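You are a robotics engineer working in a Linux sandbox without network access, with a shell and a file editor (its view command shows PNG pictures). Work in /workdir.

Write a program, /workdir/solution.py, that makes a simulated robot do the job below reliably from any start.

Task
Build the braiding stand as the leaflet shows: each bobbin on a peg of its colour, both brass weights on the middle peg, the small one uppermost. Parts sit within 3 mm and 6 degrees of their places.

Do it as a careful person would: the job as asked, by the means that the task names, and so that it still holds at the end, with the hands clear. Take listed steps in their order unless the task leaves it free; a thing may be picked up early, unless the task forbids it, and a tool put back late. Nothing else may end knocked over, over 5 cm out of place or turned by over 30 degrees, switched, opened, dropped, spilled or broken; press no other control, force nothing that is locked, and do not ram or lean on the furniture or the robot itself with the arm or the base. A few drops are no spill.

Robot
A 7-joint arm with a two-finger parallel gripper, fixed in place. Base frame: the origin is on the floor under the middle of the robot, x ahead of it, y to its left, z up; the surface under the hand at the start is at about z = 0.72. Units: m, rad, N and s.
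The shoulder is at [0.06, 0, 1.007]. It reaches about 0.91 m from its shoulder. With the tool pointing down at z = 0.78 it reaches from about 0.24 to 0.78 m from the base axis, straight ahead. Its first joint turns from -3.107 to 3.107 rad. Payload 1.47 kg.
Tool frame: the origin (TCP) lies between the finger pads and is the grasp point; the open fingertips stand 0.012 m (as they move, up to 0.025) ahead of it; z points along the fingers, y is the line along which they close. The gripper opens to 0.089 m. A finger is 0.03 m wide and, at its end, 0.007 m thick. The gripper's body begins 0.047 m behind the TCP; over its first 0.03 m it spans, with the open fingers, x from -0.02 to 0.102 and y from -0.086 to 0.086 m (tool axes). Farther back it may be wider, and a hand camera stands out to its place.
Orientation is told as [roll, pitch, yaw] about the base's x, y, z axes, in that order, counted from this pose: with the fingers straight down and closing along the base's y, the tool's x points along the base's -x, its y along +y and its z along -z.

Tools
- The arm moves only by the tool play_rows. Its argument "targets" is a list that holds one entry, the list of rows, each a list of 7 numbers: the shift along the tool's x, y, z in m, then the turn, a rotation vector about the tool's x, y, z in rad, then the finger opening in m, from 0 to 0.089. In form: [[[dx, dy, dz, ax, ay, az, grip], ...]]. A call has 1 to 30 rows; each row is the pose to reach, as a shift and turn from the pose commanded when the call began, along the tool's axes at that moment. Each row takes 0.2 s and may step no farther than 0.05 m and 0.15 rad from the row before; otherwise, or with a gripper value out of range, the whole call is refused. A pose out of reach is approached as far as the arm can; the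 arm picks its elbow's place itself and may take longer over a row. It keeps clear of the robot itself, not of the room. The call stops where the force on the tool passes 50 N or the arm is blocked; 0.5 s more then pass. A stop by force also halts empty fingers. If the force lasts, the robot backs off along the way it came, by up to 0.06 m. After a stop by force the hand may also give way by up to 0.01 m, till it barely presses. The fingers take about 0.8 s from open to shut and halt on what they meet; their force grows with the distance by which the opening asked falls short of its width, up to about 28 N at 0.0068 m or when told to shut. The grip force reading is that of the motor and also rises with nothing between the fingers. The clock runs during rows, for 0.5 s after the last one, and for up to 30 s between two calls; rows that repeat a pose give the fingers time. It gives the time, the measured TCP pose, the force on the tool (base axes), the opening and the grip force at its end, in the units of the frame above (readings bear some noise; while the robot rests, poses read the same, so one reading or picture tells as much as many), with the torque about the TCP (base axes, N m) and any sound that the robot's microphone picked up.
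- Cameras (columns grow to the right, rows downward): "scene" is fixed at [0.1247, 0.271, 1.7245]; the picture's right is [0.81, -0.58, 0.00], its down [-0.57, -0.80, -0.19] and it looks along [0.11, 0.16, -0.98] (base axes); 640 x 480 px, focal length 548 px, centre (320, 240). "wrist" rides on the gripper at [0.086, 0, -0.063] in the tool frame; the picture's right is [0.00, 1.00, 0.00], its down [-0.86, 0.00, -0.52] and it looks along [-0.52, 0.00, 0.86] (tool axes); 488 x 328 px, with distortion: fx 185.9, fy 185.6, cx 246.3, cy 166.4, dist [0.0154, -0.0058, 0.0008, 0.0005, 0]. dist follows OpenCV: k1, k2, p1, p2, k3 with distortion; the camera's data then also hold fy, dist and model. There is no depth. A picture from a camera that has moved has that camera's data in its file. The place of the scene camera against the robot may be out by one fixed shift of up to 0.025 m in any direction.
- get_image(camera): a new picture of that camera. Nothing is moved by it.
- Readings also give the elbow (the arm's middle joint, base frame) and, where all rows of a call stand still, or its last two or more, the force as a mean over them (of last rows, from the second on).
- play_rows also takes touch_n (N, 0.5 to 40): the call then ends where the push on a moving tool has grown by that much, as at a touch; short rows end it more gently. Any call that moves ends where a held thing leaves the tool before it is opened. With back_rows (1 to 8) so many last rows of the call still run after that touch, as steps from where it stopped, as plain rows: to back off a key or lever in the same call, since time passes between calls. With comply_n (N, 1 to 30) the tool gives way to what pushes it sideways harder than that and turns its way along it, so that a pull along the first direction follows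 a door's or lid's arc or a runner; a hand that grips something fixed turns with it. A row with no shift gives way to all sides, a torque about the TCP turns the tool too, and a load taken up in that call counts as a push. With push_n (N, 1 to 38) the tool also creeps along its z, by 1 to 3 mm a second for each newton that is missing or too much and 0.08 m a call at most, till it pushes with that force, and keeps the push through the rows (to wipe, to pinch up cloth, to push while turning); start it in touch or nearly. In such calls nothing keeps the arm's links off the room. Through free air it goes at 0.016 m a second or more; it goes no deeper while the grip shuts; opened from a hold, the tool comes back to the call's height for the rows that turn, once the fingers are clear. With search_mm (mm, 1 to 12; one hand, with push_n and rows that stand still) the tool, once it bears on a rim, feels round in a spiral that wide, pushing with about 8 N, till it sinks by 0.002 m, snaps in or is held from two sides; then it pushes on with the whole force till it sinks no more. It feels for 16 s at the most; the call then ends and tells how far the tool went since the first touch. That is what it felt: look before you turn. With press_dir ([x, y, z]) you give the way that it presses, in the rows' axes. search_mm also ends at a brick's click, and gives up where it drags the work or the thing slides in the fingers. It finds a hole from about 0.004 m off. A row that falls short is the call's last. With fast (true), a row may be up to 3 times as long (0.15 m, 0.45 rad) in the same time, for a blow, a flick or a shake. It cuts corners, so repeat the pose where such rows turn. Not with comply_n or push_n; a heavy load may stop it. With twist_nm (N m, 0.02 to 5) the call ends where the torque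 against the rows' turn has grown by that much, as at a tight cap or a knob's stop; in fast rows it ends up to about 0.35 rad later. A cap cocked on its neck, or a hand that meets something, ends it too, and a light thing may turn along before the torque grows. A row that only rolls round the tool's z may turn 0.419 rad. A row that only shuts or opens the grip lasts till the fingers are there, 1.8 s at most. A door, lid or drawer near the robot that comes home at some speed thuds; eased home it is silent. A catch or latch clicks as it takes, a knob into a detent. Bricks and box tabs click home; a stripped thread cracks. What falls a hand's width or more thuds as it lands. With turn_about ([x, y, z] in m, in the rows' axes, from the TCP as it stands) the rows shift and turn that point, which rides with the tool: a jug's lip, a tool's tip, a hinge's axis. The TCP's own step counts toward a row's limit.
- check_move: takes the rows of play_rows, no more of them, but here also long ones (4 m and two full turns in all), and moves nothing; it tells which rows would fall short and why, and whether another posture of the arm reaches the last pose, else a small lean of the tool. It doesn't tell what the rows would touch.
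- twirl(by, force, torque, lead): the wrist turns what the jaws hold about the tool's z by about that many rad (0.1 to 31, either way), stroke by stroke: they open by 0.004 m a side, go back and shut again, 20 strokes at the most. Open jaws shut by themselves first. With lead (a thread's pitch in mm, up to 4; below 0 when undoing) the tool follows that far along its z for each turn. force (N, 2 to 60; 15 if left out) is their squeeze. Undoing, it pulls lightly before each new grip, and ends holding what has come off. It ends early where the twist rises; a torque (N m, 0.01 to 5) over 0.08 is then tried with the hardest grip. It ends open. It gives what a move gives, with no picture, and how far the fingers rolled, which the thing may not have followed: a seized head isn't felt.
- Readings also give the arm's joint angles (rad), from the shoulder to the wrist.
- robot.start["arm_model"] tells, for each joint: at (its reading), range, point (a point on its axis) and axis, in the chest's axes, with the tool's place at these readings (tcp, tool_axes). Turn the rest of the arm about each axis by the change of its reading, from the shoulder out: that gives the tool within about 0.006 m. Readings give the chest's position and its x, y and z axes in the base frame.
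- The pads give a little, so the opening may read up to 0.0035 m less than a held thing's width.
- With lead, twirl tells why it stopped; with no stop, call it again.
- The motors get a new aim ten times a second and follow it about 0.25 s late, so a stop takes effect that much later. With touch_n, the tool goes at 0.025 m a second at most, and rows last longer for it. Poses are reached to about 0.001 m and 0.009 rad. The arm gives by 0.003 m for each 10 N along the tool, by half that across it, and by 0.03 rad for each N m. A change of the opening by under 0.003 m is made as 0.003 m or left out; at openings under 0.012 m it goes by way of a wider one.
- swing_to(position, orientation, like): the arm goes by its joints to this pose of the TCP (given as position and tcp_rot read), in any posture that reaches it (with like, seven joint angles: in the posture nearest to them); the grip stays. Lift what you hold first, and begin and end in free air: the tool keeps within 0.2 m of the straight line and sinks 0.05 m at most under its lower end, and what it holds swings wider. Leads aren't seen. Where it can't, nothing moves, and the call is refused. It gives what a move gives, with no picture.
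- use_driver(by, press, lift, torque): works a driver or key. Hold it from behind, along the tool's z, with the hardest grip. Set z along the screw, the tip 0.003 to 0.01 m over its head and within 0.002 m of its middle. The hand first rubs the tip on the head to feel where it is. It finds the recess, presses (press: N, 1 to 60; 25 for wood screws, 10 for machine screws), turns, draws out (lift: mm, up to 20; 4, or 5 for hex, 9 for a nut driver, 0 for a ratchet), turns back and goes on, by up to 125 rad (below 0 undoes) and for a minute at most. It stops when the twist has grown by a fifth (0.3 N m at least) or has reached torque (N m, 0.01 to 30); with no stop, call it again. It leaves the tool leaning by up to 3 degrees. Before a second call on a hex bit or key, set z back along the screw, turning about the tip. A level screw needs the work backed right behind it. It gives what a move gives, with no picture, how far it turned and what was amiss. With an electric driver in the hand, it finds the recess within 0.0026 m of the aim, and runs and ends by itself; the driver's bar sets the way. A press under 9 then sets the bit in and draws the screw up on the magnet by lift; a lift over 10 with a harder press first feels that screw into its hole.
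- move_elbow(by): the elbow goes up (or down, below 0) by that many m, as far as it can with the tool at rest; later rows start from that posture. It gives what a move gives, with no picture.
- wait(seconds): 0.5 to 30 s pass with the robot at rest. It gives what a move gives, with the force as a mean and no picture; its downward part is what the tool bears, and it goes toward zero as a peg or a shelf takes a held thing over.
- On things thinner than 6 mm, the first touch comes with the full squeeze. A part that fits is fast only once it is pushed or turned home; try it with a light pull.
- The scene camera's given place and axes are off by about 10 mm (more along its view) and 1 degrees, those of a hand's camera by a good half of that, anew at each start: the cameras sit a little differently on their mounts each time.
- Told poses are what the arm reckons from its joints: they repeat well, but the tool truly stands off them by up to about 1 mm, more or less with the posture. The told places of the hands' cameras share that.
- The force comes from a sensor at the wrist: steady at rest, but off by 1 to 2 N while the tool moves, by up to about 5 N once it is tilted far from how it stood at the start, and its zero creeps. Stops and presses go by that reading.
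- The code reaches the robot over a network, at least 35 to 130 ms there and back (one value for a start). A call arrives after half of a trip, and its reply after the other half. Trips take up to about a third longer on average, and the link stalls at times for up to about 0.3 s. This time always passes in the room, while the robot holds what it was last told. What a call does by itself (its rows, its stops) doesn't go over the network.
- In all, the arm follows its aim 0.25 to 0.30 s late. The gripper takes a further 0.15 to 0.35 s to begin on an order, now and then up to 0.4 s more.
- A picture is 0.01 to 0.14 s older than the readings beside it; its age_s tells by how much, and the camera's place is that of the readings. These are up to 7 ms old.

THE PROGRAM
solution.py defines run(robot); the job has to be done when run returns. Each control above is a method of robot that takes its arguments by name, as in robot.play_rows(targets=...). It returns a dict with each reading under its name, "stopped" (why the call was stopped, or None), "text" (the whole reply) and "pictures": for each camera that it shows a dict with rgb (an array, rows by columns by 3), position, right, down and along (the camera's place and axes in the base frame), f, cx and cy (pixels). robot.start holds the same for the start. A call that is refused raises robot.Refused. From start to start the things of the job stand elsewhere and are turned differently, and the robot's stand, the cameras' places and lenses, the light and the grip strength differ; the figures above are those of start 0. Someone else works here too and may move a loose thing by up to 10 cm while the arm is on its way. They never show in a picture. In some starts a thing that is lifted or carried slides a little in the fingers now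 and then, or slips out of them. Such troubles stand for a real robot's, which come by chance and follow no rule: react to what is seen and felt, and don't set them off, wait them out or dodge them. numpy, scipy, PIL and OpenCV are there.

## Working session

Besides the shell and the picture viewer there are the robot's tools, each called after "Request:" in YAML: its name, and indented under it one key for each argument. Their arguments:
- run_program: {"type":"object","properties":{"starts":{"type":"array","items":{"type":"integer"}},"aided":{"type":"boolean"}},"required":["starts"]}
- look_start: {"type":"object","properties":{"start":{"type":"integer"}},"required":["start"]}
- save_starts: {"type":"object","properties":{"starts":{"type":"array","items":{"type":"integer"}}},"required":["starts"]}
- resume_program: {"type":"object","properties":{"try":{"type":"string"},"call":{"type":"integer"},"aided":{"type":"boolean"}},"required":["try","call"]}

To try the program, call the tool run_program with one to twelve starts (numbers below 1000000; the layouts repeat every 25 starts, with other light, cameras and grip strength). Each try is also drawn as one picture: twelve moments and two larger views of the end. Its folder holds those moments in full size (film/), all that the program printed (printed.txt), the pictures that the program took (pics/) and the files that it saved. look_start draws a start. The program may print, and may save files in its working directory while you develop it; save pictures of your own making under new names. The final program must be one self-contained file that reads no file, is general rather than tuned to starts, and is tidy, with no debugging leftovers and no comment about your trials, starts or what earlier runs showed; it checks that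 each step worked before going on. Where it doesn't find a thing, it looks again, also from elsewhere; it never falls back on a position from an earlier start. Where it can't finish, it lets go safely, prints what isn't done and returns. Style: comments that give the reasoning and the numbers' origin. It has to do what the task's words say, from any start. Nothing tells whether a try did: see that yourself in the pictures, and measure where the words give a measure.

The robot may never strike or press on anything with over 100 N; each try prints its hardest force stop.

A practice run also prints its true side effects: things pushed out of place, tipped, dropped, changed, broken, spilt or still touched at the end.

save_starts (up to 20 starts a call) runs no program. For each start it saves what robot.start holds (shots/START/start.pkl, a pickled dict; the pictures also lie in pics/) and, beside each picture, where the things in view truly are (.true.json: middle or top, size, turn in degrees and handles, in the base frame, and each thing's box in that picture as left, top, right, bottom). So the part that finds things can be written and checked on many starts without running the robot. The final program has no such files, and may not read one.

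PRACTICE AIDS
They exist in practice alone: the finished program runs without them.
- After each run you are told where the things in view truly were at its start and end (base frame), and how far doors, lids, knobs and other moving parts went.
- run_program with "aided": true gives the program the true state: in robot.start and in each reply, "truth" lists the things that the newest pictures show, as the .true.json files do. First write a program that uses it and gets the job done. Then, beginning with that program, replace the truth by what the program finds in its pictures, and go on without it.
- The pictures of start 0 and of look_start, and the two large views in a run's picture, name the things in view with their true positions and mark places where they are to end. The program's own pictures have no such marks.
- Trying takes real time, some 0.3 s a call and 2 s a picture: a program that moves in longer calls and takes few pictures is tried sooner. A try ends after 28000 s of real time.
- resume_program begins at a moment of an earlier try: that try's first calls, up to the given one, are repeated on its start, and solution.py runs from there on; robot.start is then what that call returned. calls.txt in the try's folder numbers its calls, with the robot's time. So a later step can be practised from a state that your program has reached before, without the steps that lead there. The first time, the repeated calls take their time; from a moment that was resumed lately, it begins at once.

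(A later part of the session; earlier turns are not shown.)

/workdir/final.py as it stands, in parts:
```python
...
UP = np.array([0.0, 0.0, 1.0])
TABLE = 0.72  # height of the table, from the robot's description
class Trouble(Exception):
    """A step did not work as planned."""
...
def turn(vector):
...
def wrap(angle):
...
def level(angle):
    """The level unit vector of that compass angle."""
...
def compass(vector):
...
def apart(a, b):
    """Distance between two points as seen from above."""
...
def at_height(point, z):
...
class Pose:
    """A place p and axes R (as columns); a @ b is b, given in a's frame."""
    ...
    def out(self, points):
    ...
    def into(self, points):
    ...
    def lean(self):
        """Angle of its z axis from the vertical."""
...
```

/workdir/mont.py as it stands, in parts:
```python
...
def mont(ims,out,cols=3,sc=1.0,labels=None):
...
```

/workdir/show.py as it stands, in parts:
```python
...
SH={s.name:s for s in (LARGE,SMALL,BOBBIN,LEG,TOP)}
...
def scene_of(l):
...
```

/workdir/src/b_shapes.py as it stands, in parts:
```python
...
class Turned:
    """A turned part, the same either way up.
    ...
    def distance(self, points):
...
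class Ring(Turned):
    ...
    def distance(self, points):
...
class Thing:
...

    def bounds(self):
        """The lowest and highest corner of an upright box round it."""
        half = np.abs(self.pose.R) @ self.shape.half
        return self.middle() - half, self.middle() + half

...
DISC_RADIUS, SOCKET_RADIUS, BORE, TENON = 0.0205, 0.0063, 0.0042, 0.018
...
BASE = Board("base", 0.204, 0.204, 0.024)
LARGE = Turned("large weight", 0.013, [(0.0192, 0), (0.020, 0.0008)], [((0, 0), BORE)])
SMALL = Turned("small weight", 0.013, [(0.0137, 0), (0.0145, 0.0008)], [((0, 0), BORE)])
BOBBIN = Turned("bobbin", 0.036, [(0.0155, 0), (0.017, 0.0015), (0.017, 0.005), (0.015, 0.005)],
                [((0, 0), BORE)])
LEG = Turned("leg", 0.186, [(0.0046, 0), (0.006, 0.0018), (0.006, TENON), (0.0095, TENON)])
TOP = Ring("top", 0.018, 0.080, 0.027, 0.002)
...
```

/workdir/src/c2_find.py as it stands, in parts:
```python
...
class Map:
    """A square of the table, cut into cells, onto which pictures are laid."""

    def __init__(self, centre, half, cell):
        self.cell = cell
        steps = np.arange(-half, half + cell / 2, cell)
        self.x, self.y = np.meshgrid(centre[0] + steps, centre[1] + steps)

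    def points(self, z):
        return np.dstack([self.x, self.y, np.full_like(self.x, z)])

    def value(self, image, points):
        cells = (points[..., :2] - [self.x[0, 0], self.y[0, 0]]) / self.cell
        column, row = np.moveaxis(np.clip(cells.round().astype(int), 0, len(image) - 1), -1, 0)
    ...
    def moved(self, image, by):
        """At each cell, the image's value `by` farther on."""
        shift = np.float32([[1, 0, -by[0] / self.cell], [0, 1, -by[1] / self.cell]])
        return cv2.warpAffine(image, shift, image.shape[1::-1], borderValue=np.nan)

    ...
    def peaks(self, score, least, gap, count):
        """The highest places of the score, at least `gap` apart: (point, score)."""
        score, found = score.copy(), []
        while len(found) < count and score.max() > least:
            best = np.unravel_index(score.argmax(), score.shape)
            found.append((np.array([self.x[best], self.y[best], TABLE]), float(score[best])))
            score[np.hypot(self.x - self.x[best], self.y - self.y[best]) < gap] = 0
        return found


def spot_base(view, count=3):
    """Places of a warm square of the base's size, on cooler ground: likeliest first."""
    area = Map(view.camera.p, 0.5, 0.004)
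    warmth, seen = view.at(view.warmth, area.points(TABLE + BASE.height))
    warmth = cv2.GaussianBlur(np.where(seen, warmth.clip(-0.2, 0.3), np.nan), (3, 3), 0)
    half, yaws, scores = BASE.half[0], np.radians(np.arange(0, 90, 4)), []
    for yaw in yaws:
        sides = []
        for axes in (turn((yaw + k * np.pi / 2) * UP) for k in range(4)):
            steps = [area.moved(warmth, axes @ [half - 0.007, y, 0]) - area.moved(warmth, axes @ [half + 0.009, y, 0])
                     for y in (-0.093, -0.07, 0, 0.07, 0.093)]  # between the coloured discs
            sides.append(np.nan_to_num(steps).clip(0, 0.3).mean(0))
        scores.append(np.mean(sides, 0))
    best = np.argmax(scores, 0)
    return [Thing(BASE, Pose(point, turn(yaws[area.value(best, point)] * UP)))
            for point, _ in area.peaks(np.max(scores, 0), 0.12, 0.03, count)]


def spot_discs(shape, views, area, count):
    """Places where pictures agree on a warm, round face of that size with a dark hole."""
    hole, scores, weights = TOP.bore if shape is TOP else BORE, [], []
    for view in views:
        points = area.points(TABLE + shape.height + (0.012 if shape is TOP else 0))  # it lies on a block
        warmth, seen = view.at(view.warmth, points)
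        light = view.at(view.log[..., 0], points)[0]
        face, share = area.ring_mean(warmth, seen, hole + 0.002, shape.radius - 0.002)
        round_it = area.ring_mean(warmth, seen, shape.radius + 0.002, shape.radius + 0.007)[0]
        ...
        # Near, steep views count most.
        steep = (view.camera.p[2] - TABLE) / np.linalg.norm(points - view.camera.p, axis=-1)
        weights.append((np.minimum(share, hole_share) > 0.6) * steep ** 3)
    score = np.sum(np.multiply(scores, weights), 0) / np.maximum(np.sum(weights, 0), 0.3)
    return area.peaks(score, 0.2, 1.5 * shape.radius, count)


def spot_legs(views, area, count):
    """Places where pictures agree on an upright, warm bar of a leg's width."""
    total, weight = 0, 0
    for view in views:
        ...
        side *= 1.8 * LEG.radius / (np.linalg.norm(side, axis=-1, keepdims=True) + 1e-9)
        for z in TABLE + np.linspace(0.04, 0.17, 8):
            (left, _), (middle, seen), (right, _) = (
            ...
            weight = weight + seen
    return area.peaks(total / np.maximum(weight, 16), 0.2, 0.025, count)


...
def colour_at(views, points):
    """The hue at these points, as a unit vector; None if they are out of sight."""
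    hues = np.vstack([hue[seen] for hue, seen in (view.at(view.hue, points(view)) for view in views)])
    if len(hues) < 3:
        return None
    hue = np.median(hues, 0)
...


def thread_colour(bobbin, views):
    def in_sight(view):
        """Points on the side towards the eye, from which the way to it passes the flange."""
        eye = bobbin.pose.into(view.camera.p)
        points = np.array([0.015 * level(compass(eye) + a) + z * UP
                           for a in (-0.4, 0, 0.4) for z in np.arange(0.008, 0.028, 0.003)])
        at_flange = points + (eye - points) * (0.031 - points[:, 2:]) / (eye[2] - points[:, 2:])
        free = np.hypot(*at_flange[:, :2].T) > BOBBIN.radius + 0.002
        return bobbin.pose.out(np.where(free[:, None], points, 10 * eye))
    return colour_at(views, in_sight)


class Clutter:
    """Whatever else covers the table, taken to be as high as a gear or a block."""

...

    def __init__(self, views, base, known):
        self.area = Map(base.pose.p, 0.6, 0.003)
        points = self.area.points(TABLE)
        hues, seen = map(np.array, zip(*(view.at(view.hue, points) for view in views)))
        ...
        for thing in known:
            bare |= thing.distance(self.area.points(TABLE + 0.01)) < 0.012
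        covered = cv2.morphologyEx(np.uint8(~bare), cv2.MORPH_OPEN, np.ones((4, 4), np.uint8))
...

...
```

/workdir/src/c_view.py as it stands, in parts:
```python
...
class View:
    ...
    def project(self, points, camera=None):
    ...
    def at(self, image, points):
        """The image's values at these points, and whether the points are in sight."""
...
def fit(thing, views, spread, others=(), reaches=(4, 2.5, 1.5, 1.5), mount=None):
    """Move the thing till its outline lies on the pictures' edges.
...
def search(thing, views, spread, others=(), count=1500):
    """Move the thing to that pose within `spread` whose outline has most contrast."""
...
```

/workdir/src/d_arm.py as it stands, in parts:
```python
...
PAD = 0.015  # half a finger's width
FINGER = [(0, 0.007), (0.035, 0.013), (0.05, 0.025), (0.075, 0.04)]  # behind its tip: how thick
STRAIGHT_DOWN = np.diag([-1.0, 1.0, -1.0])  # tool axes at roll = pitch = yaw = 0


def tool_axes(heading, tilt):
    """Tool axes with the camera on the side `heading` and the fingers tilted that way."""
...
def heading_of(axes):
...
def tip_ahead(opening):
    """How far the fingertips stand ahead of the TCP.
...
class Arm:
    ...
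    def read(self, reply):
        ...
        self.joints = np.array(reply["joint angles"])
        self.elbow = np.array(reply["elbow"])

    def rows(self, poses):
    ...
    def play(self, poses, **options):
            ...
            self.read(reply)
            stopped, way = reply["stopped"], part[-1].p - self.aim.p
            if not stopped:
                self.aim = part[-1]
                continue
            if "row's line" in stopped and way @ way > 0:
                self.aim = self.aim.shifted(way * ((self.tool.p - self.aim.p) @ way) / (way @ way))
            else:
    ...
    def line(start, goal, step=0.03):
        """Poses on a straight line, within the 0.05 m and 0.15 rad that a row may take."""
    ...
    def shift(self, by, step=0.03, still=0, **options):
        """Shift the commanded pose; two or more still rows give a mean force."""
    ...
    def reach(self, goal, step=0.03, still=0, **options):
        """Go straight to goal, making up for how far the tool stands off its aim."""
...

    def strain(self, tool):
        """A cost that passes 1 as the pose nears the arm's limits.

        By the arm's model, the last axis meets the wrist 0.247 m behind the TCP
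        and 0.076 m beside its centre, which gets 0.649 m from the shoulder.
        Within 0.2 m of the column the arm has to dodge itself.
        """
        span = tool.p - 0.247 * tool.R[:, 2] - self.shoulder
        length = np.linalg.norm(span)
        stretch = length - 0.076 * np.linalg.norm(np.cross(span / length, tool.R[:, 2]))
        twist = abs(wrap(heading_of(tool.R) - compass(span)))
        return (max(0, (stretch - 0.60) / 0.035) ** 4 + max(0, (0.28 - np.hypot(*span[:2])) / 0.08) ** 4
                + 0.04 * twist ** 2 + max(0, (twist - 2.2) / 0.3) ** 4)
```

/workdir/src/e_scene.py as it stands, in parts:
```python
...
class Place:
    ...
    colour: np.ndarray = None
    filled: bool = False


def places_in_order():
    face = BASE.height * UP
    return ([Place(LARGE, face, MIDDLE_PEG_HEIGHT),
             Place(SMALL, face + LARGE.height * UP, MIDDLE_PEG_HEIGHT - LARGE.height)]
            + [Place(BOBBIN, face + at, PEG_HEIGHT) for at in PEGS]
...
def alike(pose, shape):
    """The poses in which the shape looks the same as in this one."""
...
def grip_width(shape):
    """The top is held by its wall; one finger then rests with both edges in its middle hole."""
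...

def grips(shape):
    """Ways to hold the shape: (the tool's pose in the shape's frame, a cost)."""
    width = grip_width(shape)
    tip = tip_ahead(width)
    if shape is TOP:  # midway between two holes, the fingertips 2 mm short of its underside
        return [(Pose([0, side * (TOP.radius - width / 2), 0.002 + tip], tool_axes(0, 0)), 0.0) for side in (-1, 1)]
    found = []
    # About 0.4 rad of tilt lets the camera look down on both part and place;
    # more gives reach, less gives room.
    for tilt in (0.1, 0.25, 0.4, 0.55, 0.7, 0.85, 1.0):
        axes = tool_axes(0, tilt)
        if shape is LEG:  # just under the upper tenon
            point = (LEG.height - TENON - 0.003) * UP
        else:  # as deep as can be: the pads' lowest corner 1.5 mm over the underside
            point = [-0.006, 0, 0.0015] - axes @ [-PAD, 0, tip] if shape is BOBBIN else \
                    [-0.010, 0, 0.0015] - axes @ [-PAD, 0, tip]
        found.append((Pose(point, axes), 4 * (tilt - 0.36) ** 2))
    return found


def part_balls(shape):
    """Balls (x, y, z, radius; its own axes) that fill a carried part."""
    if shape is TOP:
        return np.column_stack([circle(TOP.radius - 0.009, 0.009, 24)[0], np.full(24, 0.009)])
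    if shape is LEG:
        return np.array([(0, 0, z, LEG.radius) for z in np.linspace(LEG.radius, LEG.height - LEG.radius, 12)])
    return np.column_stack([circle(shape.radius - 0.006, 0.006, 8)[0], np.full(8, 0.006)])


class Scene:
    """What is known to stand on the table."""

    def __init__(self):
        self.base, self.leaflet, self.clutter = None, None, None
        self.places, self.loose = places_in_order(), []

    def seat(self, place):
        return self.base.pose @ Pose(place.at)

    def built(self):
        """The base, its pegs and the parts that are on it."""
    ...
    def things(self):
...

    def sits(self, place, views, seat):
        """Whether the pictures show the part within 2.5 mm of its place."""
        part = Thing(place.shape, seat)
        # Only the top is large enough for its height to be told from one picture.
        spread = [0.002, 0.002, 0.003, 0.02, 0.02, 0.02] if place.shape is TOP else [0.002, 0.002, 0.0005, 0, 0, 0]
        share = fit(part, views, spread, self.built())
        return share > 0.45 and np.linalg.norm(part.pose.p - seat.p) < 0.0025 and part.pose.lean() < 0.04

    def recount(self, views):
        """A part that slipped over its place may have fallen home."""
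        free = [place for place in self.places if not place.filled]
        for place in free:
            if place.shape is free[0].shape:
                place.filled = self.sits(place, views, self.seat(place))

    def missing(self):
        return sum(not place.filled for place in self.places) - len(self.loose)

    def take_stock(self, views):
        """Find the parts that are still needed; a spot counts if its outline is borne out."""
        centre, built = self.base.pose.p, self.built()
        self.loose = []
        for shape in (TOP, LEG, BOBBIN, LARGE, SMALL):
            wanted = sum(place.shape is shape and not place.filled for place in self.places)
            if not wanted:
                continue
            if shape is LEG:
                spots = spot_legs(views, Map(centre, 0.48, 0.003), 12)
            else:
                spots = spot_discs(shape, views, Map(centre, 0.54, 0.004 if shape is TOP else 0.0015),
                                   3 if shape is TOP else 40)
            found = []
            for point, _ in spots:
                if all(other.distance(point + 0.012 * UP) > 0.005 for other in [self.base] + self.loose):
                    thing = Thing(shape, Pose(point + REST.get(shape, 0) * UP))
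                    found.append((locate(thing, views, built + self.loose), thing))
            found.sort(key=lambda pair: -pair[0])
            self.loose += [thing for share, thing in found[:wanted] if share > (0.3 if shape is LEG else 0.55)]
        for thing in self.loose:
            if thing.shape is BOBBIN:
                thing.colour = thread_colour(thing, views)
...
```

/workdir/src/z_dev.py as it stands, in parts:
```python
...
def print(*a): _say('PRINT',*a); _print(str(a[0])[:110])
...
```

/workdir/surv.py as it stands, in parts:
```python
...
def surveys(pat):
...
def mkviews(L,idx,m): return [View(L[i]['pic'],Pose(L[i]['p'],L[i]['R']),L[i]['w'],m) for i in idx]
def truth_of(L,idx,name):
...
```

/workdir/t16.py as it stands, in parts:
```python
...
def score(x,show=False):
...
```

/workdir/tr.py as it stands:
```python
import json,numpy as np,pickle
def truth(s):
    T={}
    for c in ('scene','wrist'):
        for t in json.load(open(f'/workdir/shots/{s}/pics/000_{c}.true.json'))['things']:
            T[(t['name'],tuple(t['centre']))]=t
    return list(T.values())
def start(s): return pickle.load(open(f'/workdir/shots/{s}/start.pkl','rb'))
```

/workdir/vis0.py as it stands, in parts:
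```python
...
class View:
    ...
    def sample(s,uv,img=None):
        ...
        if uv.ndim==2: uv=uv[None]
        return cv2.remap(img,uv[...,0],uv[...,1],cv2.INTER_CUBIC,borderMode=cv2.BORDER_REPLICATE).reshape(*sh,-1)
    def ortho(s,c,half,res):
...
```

```bash
cd /workdir && cp -r src src_v1 && python - <<'E'
def sub(p,a,b,n=1):
    s=open(p).read(); assert s.count(a)>=1,(p,a); open(p,'w').write(s.replace(a,b) if n==0 else s.replace(a,b,n))

# ---------------- arm
p='src/d_arm.py'
sub(p,'''        self.elbow = np.array(reply["elbow"])
''','')
sub(p,'''            stopped, way = reply["stopped"], part[-1].p - self.aim.p
            if not stopped:
                self.aim = part[-1]
                continue
            if "row's line" in stopped and way @ way > 0:
''','''            stopped = reply["stopped"] or next((key for key in reply if key.startswith(SHORT)), None)
            if not stopped:
                self.aim = part[-1]
                continue
            # After a stop the commanded pose is the measured one, or its foot on the rows' line.
            way = part[-1].p - self.aim.p
            if "row's line" in stopped and way @ way > 0:
''')
sub(p,'''STRAIGHT_DOWN = np.diag([-1.0, 1.0, -1.0])  # tool axes at roll = pitch = yaw = 0
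''','''STRAIGHT_DOWN = np.diag([-1.0, 1.0, -1.0])  # tool axes at roll = pitch = yaw = 0
LOOK_DOWN = 0.54  # the tilt at which the camera looks straight down
SHORT = "out of reach"  # how a reply says that a row fell short
''')
s=open(p).read()
i=s.index('    def strain(self, tool):')
s=s[:i]+'''    def strain(self, tool):
        """A cost that passes 1 as the pose nears the arm's limits.

        By the arm's model, the last axis meets the wrist 0.247 m behind the TCP
        and 0.076 m beside its centre.  Upper arm and forearm are 0.298 m and
        0.351 m long, and the forearm's axis is 0.22 rad steeper than its line.
        """
        span = tool.p - 0.247 * tool.R[:, 2] - self.shoulder
        length, radius = np.linalg.norm(span), np.hypot(*span[:2])
        stretch = length - 0.076 * np.linalg.norm(np.cross(span / length, tool.R[:, 2]))
        twist = abs(wrap(heading_of(tool.R) - compass(span)))
        # The wrist has to stay bent inwards or sideways: near straight, the arm
        # swings through to a mirrored posture, and the tool leaves its line.
        outwards, sideways, down = tool.R[:, 2] @ turn(compass(span) * UP) * [1, 1, -1]
        tilt = np.arctan2(outwards, down)
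        x, z = radius - 0.076 * np.cos(tilt), span[2] - 0.076 * np.sin(tilt)
        cosine = (x * x + z * z + 0.351 ** 2 - 0.298 ** 2) / (2 * 0.351 * np.hypot(x, z))
        bend = np.arctan2(x, -z) - np.arccos(min(cosine, 1)) - 0.22 - tilt + 0.6 * abs(sideways)
        return (max(0, (stretch - 0.60) / 0.035) ** 4
                + max(0, (0.28 - radius) / 0.08) ** 4  # near its column the arm has to dodge itself
                + 0.04 * twist ** 2 + max(0, (twist - 2.2) / 0.3) ** 4
                + np.clip((0.25 - bend) / 0.15, 0, 2) ** 2)

    def mirrored(self):
        """Whether the wrist is bent the wrong way, which soon runs its joints into their ends."""
        return self.joints[5] < -0.25

    def unwind(self):
        """Rise over everything and swing to a plain posture: elbow up, wrist bent down."""
        azimuth = self.azimuth(self.tool.p)
        point = at_height(self.shoulder + 0.45 * level(azimuth), TABLE + 0.42)
        self.shift(max(0.0, TABLE + 0.25 - self.tool.p[2]) * UP)
        self.reach(Pose(point, self.tool.R))
        if self.tool.p[2] < TABLE + 0.35:  # the swing may sink by 0.05 m
            raise Trouble("the arm can't rise")
        angles = Rotation.from_matrix(tool_axes(azimuth, LOOK_DOWN) @ STRAIGHT_DOWN.T).as_euler("xyz")
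        self.read(self.robot.swing_to(position=point.tolist(), orientation=angles.tolist(),
                                      like=[float(azimuth), -0.5, 0, 2.3, 0, 0.8, 0]))
        self.aim = self.tool
'''
open(p,'w').write(s)

# ---------------- shapes
p='src/b_shapes.py'
sub(p,'''    def bounds(self):''','''    def lies(self):
        """Whether it has toppled; its x axis is then the upright one."""
        return self.pose.lean() > np.pi / 4

    def bounds(self):''')

# ---------------- finding
p='src/c2_find.py'
sub(p,'''    """A square of the table, cut into cells, onto which pictures are laid."""

    def __init__(self, centre, half, cell):
        self.cell = cell
''','''    """A level square, cut into cells, onto which pictures are laid."""

    def __init__(self, centre, half, cell):
        self.cell, self.floor = cell, centre[2]
''')
sub(p,'''    def points(self, z):
        return np.dstack([self.x, self.y, np.full_like(self.x, z)])''','''    def points(self, height):
        return np.dstack([self.x, self.y, np.full_like(self.x, self.floor + height)])''')
sub(p,"borderValue=np.nan)","borderMode=cv2.BORDER_REPLICATE)")
sub(p,"self.y[best], TABLE])","self.y[best], self.floor])")
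sub(p,"area = Map(view.camera.p, 0.5, 0.004)","area = Map(at_height(view.camera.p, TABLE), 0.5, 0.004)")
sub(p,"area.points(TABLE + BASE.height)","area.points(BASE.height)")
sub(p,"points = area.points(TABLE + shape.height + (0.012 if shape is TOP else 0))  # it lies on a block","points = area.points(shape.height)")
sub(p,"steep = (view.camera.p[2] - TABLE)","steep = (view.camera.p[2] - area.floor)")
sub(p,"    return area.peaks(score, 0.2, 1.5 * shape.radius, count)","    return [Thing(shape, Pose(point)) for point in area.peaks(score, 0.2, 1.5 * shape.radius, count)]")
sub(p,"for z in TABLE + np.linspace(0.04, 0.17, 8):","for z in np.linspace(0.03, 0.16, 8):")
sub(p,"    return area.peaks(total / np.maximum(weight, 16), 0.2, 0.025, count)",'''    return [Thing(LEG, Pose(point)) for point in area.peaks(total / np.maximum(weight, 16), 0.2, 0.025, count)]


def spot_lying(shape, views, area, count):
    """Places where pictures agree on the pale wood along the upper side of a toppled part."""
    if shape is LEG:  # (paler, darker) points: a leg is paler than what is beside it
        pairs = [((x, 0), (x, y)) for x in (-0.05, -0.017, 0.017, 0.05) for y in (-0.018, 0.018)]
    else:  # and a bobbin's flanges are paler than its thread
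        pairs = [((side * 0.0155, y), (side * 0.006, y)) for side in (-1, 1) for y in (-0.006, 0.006)]
    total, weight = 0, 0
    for view in views:
        colour, seen = view.at(view.log, area.points(1.8 * shape.radius))
        total, weight = total + colour * seen[..., None], weight + seen[..., None]
    colour = np.float32(total / np.maximum(weight, 1))
    yaws, scores = np.arange(0, np.pi, 0.1 if shape is LEG else 0.2), []
    for yaw in yaws:
        axes = turn(yaw * UP)[:2, :2]
        steps = [(area.moved(colour, axes @ pale) - area.moved(colour, axes @ dark)).max(-1) for pale, dark in pairs]
        scores.append(np.min(steps, 0) * (weight[..., 0] > 1))
    best, found = np.argmax(scores, 0), []
    for point in area.peaks(np.max(scores, 0), 0.1, 0.03, count):
        axis = level(yaws[area.value(best, point)])
        middle = Pose(point + shape.radius * UP, np.column_stack([-UP, np.cross(UP, axis), axis]))
        found.append(Thing(shape, middle @ Pose(-shape.half * UP), pivot=shape.half * UP))
    return found''')
sub(p,'''at least `gap` apart: (point, score)."""''','''at least `gap` apart."""''')
sub(p,"found.append((np.array([self.x[best], self.y[best], self.floor]), float(score[best])))","found.append(np.array([self.x[best], self.y[best], self.floor]))")
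sub(p,"for point, _ in area.peaks(np.max(scores, 0), 0.12","for point in area.peaks(np.max(scores, 0), 0.12")
s=open(p).read()
i=s.index('def thread_colour'); j=s.index('class Clutter')
s=s[:i]+'''def thread_colour(bobbin, views):
    def in_sight(view):
        """Points on the side towards the eye, from which the way to it passes the flanges."""
        eye = bobbin.pose.into(view.camera.p)
        points = np.array([0.015 * level(compass(eye) + a) + z * UP
                           for a in (-0.4, 0, 0.4) for z in np.arange(0.008, 0.03, 0.003)])
        sight = (eye - points) / np.linalg.norm(eye)
        to_rim = ((0.031 if eye[2] > 0.018 else 0.005) - points[:, 2:]) / sight[:, 2:]
        free = np.hypot(*(points + sight * np.abs(to_rim))[:, :2].T) > BOBBIN.radius + 0.002
        return bobbin.pose.out(points[free])
    return colour_at(views, in_sight)


'''+s[j:]
s=s.replace('''    hues = np.vstack([hue[seen] for hue, seen in (view.at(view.hue, points(view)) for view in views)])
    if len(hues) < 3:
''','''    hues = []
    for view in views:
        if len(points(view)):
            hue, seen = view.at(view.hue, points(view))
            hues.extend(hue[seen])
    if len(hues) < 3:
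''')
s=s.replace("points = self.area.points(TABLE)","points = self.area.points(0)").replace("self.area.points(TABLE + 0.01)","self.area.points(0.01)")
open(p,'w').write(s)

# ---------------- scene
p='src/e_scene.py'
s=open(p).read()
i=s.index('def grips(shape):'); j=s.index('def part_balls')
s=s[:i]+'''def grips(shape):
    """Ways to hold a standing part: (the tool's pose in the part's frame, a cost)."""
    width = grip_width(shape)
    tip = tip_ahead(width)
    if shape is TOP:  # midway between two holes, the fingertips 2 mm short of its underside
        return [(Pose([0, side * (TOP.radius - width / 2), 0.002 + tip], tool_axes(0, 0)), 0.0) for side in (-1, 1)]
    found = []
    # About 0.4 rad of tilt lets the camera look down on both part and place;
    # more gives reach, less gives room.
    for tilt in (0.1, 0.25, 0.4, 0.55, 0.7, 0.85, 1.0):
        axes = tool_axes(0, tilt)
        if shape is LEG:  # just under the upper tenon
            point = (LEG.height - TENON - 0.003) * UP
        else:  # as deep as can be: the pads' lowest corner 1.5 mm over the underside
            point = [-0.006 if shape is BOBBIN else -0.010, 0, 0.0015] - axes @ [-PAD, 0, tip]
        found.append((Pose(point, axes), 4 * (tilt - 0.36) ** 2))
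    return found


def lying_grips(shape):
    """Ways to hold a toppled part so that a quarter turn of the hand sets it upright.

    One corner of the pads is 1.5 mm over the table when the part lies, and the
    other is 1.5 mm over the part's underside when it stands.
    """
    tip, found = tip_ahead(grip_width(shape)), []
    for tilt in (1.05, 1.15, 1.25, -0.5):  # the last for parts that are far away
        axes, side = tool_axes(0, tilt), np.sign(tilt)
        along = LEG.height - TENON - 0.015 if shape is LEG else 0.0015 + 2 * PAD * np.sin(abs(tilt))
        corner = [side * (shape.radius - 0.0015), 0, along]
        found.append((Pose(corner - axes @ [side * PAD, 0, tip], axes), abs(tilt - 1.15)))
    return found


def presentations(part, grip):
    """The poses of the part that look like its own and that the grip suits."""
    if not part.lies():
        return alike(part.pose, part.shape)
    middle = Pose(part.middle(), part.pose.R)
    poses = [middle @ Pose(np.zeros(3), np.diag(flip)) @ Pose(-part.shape.half * UP)
             for flip in ((1, 1, 1), (1, -1, -1), (-1, 1, -1), (-1, -1, 1))]
    return [pose for pose in poses if pose.R[2, 0] * grip.R[0, 2] < 0]  # the fingers come from above


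'''+s[j:]
i=s.index('    def sits(self')
s=s[:i]+'''    def sits(self, place, views, seat):
        """Whether the pictures show the part within 2.5 mm of its place."""
        part = Thing(place.shape, seat)
        # Only the top is large enough for its height to be told from one picture.
        spread = [0.002, 0.002, 0.003, 0.02, 0.02, 0.02] if place.shape is TOP else [0.002, 0.002, 0, 0, 0, 0]
        share = fit(part, views, spread, self.built())
        if place.shape is BOBBIN:
            part.colour = thread_colour(part, views)
        return (share > 0.45 and np.linalg.norm(part.pose.p - seat.p) < 0.0025
                and part.pose.lean() < 0.04 and place.suits(part))

    def free(self, shape=None):
        return [place for place in self.places if not place.filled and shape in (None, place.shape)]

    def recount(self, views):
        """A part that slipped over its place may have fallen home."""
        for place in self.free(self.free()[0].shape):
            place.filled = self.sits(place, views, self.seat(place))

    def guesses(self, shape, views):
        """Batches of poses in which the shape may show: as laid out, then as a fall may leave it."""
        def around(height, half, cell):
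            return Map(self.base.pose.p + height * UP, half, cell)

        if shape is TOP:  # on its block; leaning on the stand; on the legs' ends
            for height, half in ((0.012, 0.54), (0.04, 0.3), (LEG.height + BASE.height - TENON - 0.005, 0.12)):
                yield spot_discs(TOP, views, around(height, half, 0.004), 3)
        elif shape is LEG:  # 8 mm up in their block; on the table; across a block or the stand
            yield spot_legs(views, around(0.008, 0.48, 0.003), 12)
            for height in (0, BASE.height, BASE.height + BOBBIN.height):
                yield spot_lying(LEG, views, around(height, 0.48, 0.003), 5)
        else:  # on the table or on the base
            for height, half, count in ((0, 0.54, 40), (BASE.height, 0.11, 14)):
                yield spot_discs(shape, views, around(height, half, 0.0015), count)
                if shape is BOBBIN:
                    yield spot_lying(BOBBIN, views, around(height, half, 0.002), 10)

    def take_stock(self, views):
        """Find the parts that are still needed; a guess counts if its outline is borne out."""
        self.loose = []
        for shape in (TOP, LEG, BOBBIN, LARGE, SMALL):
            wanted, others, found, best = len(self.free(shape)), self.things(), [], []
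            for batch in self.guesses(shape, views) if wanted else ():
                for part in batch:
                    # Pegs don't count here, as a part may have fallen onto a wrong one.
                    if all(other.distance(part.middle()) > 0.003 for other in others if other.shape.name != "peg"):
                        found.append((locate(part, views, others, rough=True), part))
                best = distinct(found)[:wanted]
                if sum(share > 0.55 for share, _ in best) == wanted:
                    break
            # Legs hide each other, so less of them has to show.
            self.loose += [part for share, part in best if share > (0.4 if shape is LEG else 0.5)]
        for part in self.loose:
            if part.shape is BOBBIN:
                part.colour = thread_colour(part, views)
        self.clutter = Clutter(views, self.base, self.things())


def distinct(found):
    """The (share, part) pairs, best first, without those that lie within a better one."""
    kept = []
    for share, part in sorted(found, key=lambda pair: -pair[0]):
        if all(other.distance(part.middle()) > 0.003 and apart(other.middle(), part.middle()) > other.shape.radius
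               for _, other in kept):
            kept.append((share, part))
    return kept


def locate(part, views, others, within=0.004, rough=False):
    """Fit a loose part; returns how well it is borne out.

    One picture tells no height, so that is only left free for a rough guess,
    which is fitted to several.
    """
    if part.shape is TOP:  # it may lie aslant, half off its block
        if rough:
            search(part, views, [0.006, 0.006, 0.012, 0.3, 0.3, 0], others, count=4000)
            search(part, views, [0.003, 0.003, 0.003, 0.06, 0.06, 0], others)
            search(part, views, [0, 0, 0, 0, 0, np.pi / 4], others, count=100)
        spread = [0.005, 0.005, 0.005, 0.1, 0.1, 0.05] if rough else [0.002, 0.002, 0.001, 0.015, 0.015, 0.02]
        return fit(part, views, spread, others, (6, 4, 2.5, 1.5))
    if not part.lies():
        search(part, views, [within, within, 0, 0, 0, 0], others, count=300)
        return fit(part, views, [0.003, 0.003, 0, 0, 0, 0], others, (3, 2, 1.5))
    if part.shape is BOBBIN:
        search(part, views, [0, within, within, 0.2, 0, 0], others)
        return fit(part, views, [0, 0.003, 0.003, 0.1, 0, 0], others, (3, 2, 1.5))
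    if rough:  # a leg may rest with one end on something
        search(part, views, [0.012, 0.006, 0.035, 0.08, 0.3, 0], others, count=6000)
    search(part, views, [0.003 * rough, within, 0.02 if rough else within, 0.03, 0.04 * rough, 0], others)
    return fit(part, views, [0.004 * rough, 0.003, 0.004, 0.03, 0.05 * rough, 0], others, (3, 2, 1.5))
'''
s=s.replace('''    filled: bool = False

''','''    filled: bool = False

    def suits(self, part):
        """The kit's hues are about 1 rad or more apart; this allows half of that."""
        return self.colour is None or part.colour is None or self.colour @ part.colour > 0.85

''',1)
open(p,'w').write(s)
E
cat > t21.py <<'E'
from surv import *
import time
NM={'top':'top','leg':' leg','bobbin':'bobbin','large weight':'large','small weight':'small'}
_d=distinct; last={}
def distinct2(f):
    k=_d(f)
    if k: last[k[0][1].shape.name]=k
    return k
import dev; dev.distinct=distinct2
for pat in sys.argv[1:]:
  done=set()
  for r,g,L,m in surveys(pat):
    if 'start11' in r and r in done: continue
    l=L[min(g[-1]+1,len(L)-1)]; key=(r,tuple(l['filled']))
    if key in done: continue
    done.add(key); done.add(r); V=mkviews(L,g[:9],m); sc=scene_of(l); last.clear(); t0=time.time(); sc.take_stock(V); out=[]
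    for n,k in last.items():
        T=truth_of(L,g,NM[n]); w=len(sc.free(SH[n])); o=[]
        e=[min([np.linalg.norm(t['centre']-p.middle()) for t in T]+[9])*1e3 for s,p in k]
        good=[s for (s,p),d in zip(k[:w],e) if d<5]; bad=[(s,p.lies(),d) for (s,p),d in zip(k,e) if d>=5]
        out.append('%s %d/%d%s min%.2f e%.0f f%.2f%s'%(n[:3],len(good),w,'L'*sum(p.lies() for s,p in k[:w]),min(good+[9]),max([d for d in e[:w] if d<5]+[0]),bad[0][0] if bad else 0,'L' if bad and bad[0][1] else ''))
    print(r[2:].replace('start',''),len(V),'%.0fs'%(time.time()-t0),' | '.join(out),flush=True)
E
(python t21.py '014_start1[0-9]' > v/o1.txt 2>&1 &  python t21.py '013_*' '014_start?' > v/o2.txt 2>&1; wait); cat v/o1.txt v/o2.txt
```

```text
4_10 6 13s top 1/1 min0.90 e1 f0.28 | leg 3/4L min0.59 e1 f0.59L | bob 8/8 min0.64 e2 f0.37 | lar 1/1 min0.79 e1 f0.50 | sma 1/1 min0.86 e1 f0.44
4_10 6 1s top 1/1 min0.84 e1 f0.23
4_11 6 19s top 1/1 min0.80 e1 f0.18 | leg 2/4LL min0.55 e2 f0.64L | bob 8/8 min0.60 e2 f0.35 | lar 1/1 min0.72 e2 f0.41 | sma 1/1 min0.77 e1 f0.57
4_12 6 14s top 1/1 min0.90 e0 f0.26 | leg 3/4L min0.59 e1 f0.61L | bob 8/8 min0.57 e2 f0.38 | lar 1/1 min0.80 e1 f0.50 | sma 1/1 min0.84 e1 f0.50
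4_12 6 7s top 1/1 min0.90 e1 f0.24 | leg 2/3L min0.59 e1 f0.60L
4_14 6 20s top 1/1 min0.90 e1 f0.24 | leg 3/4L min0.54 e2 f0.64L | bob 8/8 min0.57 e3 f0.37 | lar 1/1 min0.75 e1 f0.49 | sma 1/1 min0.83 e1 f0.56
4_14 9 26s top 1/1 min0.84 e1 f0.31 | leg 3/4L min0.50 e1 f0.61L | bob 5/5L min0.60 e2 f0.33
4_14 9 23s top 1/1 min0.82 e1 f0.22 | leg 3/4L min0.50 e1 f0.61L | bob 1/1L min0.69 e0 f0.33L
4_15 9 24s top 1/1 min0.80 e1 f0.18 | leg 3/4L min0.53 e1 f0.55L | bob 8/8 min0.56 e2 f0.33 | lar 1/1 min0.78 e1 f0.38 | sma 1/1 min0.74 e1 f0.49
4_15 9 21s top 1/1 min0.79 e1 f0.17 | leg 3/4L min0.52 e1 f0.53L | bob 6/6L min0.61 e2 f0.37L
4_15 9 15s top 1/1 min0.82 e1 f0.20 | leg 2/4LL min0.59 e1 f0.59L | bob 1/1L min0.68 e1 f0.45
4_16 6 21s top 1/1 min0.88 e1 f0.18 | leg 3/4L min0.55 e1 f0.56L | bob 8/8 min0.57 e2 f0.36 | lar 1/1 min0.60 e1 f0.54 | sma 1/1 min0.83 e1 f0.44
4_16 6 18s top 1/1 min0.87 e1 f0.16 | leg 3/4L min0.58 e1 f0.55L | bob 6/6 min0.61 e2 f0.39
4_17 6 21s top 1/1 min0.80 e1 f0.20 | leg 3/4L min0.52 e2 f0.64L | bob 8/8 min0.59 e2 f0.41 | lar 1/1 min0.85 e1 f0.52 | sma 1/1 min0.80 e1 f0.59
3_1 9 20s top 1/1 min0.87 e1 f0.17 | leg 2/4LL min0.55 e1 f0.63L | bob 8/8 min0.55 e2 f0.36 | lar 1/1 min0.81 e1 f0.44 | sma 1/1 min0.76 e1 f0.53
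3_1 6 9s top 1/1 min0.86 e1 f0.23 | leg 3/4L min0.60 e1 f0.55L | bob 2/2 min0.73 e0 f0.52
3_2 9 30s top 1/1 min0.91 e1 f0.20 | leg 3/4L min0.53 e1 f0.52L | bob 8/8 min0.61 e2 f0.34 | lar 1/1 min0.75 e1 f0.42 | sma 1/1 min0.84 e1 f0.38
3_2 6 1s top 1/1 min0.92 e0 f0.23
3_24 9 29s top 1/1 min0.88 e1 f0.26 | leg 2/4LL min0.63 e1 f0.67L | bob 7/8 min0.57 e1 f0.41 | lar 1/1 min0.84 e1 f0.49 | sma 1/1 min0.82 e1 f0.58
3_24 6 16s top 1/1 min0.89 e1 f0.28 | leg 3/4L min0.53 e2 f0.63L | bob 5/5 min0.60 e1 f0.46
3_24 6 6s top 1/1 min0.91 e1 f0.29 | leg 0/1L min9.00 e0 f0.66L
3_3 6 12s top 1/1 min0.97 e1 f0.19 | leg 3/4L min0.56 e2 f0.62L | bob 8/8 min0.60 e3 f0.41 | lar 1/1 min0.94 e1 f0.52 | sma 1/1 min0.91 e1 f0.46
3_3 6 14s top 1/1 min0.96 e1 f0.20 | leg 3/4L min0.52 e1 f0.62L | bob 5/5 min0.58 e1 f0.41
4_5 6 9s top 1/1 min0.94 e1 f0.27 | leg 4/4 min0.55 e1 f0.26 | bob 8/8 min0.68 e1 f0.39 | lar 1/1 min0.81 e1 f0.51 | sma 1/1 min0.86 e1 f0.59
4_6 6 19s top 1/1 min0.82 e2 f0.24 | leg 4/4 min0.55 e2 f0.45L | bob 8/8 min0.58 e2 f0.33 | lar 1/1 min0.86 e1 f0.47 | sma 1/1 min0.65 e1 f0.62
4_6 6 16s top 1/1 min0.83 e3 f0.26 | leg 4/4 min0.51 e3 f0.42L | bob 8/8 min0.58 e3 f0.54
4_6 6 12s top 1/1 min0.81 e2 f0.18 | leg 3/4L min0.61 e2 f0.58L | bob 6/6 min0.61 e2 f0.35
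4_7 6 10s top 1/1 min0.94 e1 f0.19 | leg 4/4 min0.60 e1 f0.36 | bob 8/8 min0.62 e2 f0.39 | lar 1/1 min0.71 e1 f0.49 | sma 1/1 min0.80 e1 f0.50
4_8 6 13s top 1/1 min0.94 e1 f0.18 | leg 3/4L min0.58 e2 f0.63L | bob 8/8 min0.64 e2 f0.50 | lar 1/1 min0.76 e1 f0.51 | sma 1/1 min0.79 e2 f0.45
4_8 6 9s top 1/1 min0.94 e1 f0.18 | leg 3/4L min0.56 e2 f0.64L | bob 3/3 min0.67 e2 f0.42
4_9 6 21s top 1/1 min0.86 e1 f0.14 | leg 3/4L min0.56 e1 f0.55L | bob 8/8 min0.60 e2 f0.34 | lar 1/1 min0.79 e1 f0.40 | sma 1/1 min0.79 e1 f0.41
4_9 9 22s top 1/1 min0.80 e1 f0.14 | leg 2/4LL min0.59 e1 f0.60L | bob 8/8 min0.55 e2 f0.33 | sma 1/1 min0.70 e1 f0.47
4_9 9 16s top 1/1 min0.79 e1 f0.14 | leg 2/4LL min0.61 e1 f0.61L | bob 5/5L min0.59 e2 f0.34
4_9 9 16s top 1/1 min0.81 e1 f0.25 | leg 2/4LL min0.58 e0 f0.61L | bob 2/2L min0.68 e1 f0.35
4_9 9 14s top 1/1 min0.81 e1 f0.34 | leg 2/4LL min0.57 e1 f0.59L | bob 1/1L min0.68 e1 f0.30
```

```bash
cd /workdir && cat > t22.py <<'E'
from surv import *
ims=[]
for run in ('014_start6','014_start5','014_start17','014_start11'):
    r,g,L,m=next(surveys(run)); V=mkviews(L,g[:6],m); sc=scene_of(L[g[-1]+1]); oth=[t for t in sc.things() if t.shape is not SMALL]
    f=[(locate(p,V,oth,rough=True),p) for p in next(sc.guesses(SMALL,V)) if all(o.distance(p.middle())>.003 for o in oth)]
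    for s,p in distinct(f)[:3]:
        res=[]
        for R in (.0105,.0115,.0125,.0135,.0145):
          for H in (.006,.009,.013):
            t=Thing(Turned('x',H,[(R-.0008,0),(R,.0008)],[((0,0),BORE)]),p.pose); res.append((round(locate(t,V,oth),2),R,H))
        print(run,round(s,2),p.pose.p.round(3),'from base %.2f'%apart(p.pose.p,sc.base.pose.p),max(res))
        for v in sorted([v for v in V if v.at(v.clear,p.middle()[None])[1][0]],key=lambda v:apart(v.camera.p,p.pose.p))[:1]:
            ims.append(cv2.resize(cv2.getRectSubPix(v.rgb,(48,48),tuple(map(float,v.project(p.middle())))).astype(np.uint8),None,fx=4,fy=4,interpolation=cv2.INTER_CUBIC))
mont(ims,'v/a.jpg',6,1,list(range(len(ims))))
E
python t22.py; python - <<'E'
import sys; sys.path.insert(0,'/workdir')
import numpy as np
from tr import truth
d={}
for s in range(25):
    T=truth(s); T=T if isinstance(T,list) else T.get('things',T)
    b=[t for t in T if 'base' in t['name']][0]
    for t in T:
        k='small' if 'small' in t['name'] else 'large' if 'large' in t['name'] else 'bob' if 'bobbin' in t['name'] else None
        key=[x for x in ('centre','middle') if x in t][0]
        if k: d.setdefault(k,[]).append(np.hypot(*(np.array(t[key])-b[key])[:2]))
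for k,v in d.items(): print(k,len(v),np.sort(v)[-5:].round(2))
E
```

```text
014_start6 0.65 [0.251 0.375 0.72 ] from base 0.18 (0.76, 0.0125, 0.009)
014_start6 0.62 [-0.074  0.682  0.72 ] from base 0.55 (0.62, 0.0145, 0.013)
014_start6 0.48 [0.185 0.763 0.72 ] from base 0.40 (0.6, 0.0135, 0.013)
014_start5 0.86 [0.265 0.19  0.72 ] from base 0.24 (0.86, 0.0145, 0.013)
014_start5 0.59 [ 0.762 -0.124  0.72 ] from base 0.67 (0.9, 0.0125, 0.013)
014_start5 0.52 [-0.146  0.681  0.72 ] from base 0.57 (0.67, 0.0145, 0.006)
014_start17 0.8 [0.169 0.344 0.72 ] from base 0.20 (0.8, 0.0145, 0.013)
014_start17 0.6 [0.114 0.762 0.72 ] from base 0.43 (0.72, 0.0105, 0.006)
014_start17 0.59 [-0.143  0.682  0.72 ] from base 0.57 (0.67, 0.0145, 0.006)
014_start11 0.77 [0.347 0.233 0.72 ] from base 0.17 (0.78, 0.0135, 0.009)
014_start11 0.57 [-0.038  0.646  0.72 ] from base 0.58 (0.67, 0.0145, 0.006)
014_start11 0.46 [ 0.868 -0.158  0.72 ] from base 0.66 (0.87, 0.0115, 0.013)
large 25 [0.24 0.25 0.26 0.28 0.34]
small 25 [0.27 0.27 0.28 0.3  0.33]
bob 200 [0.4  0.4  0.4  0.42 0.43]
```

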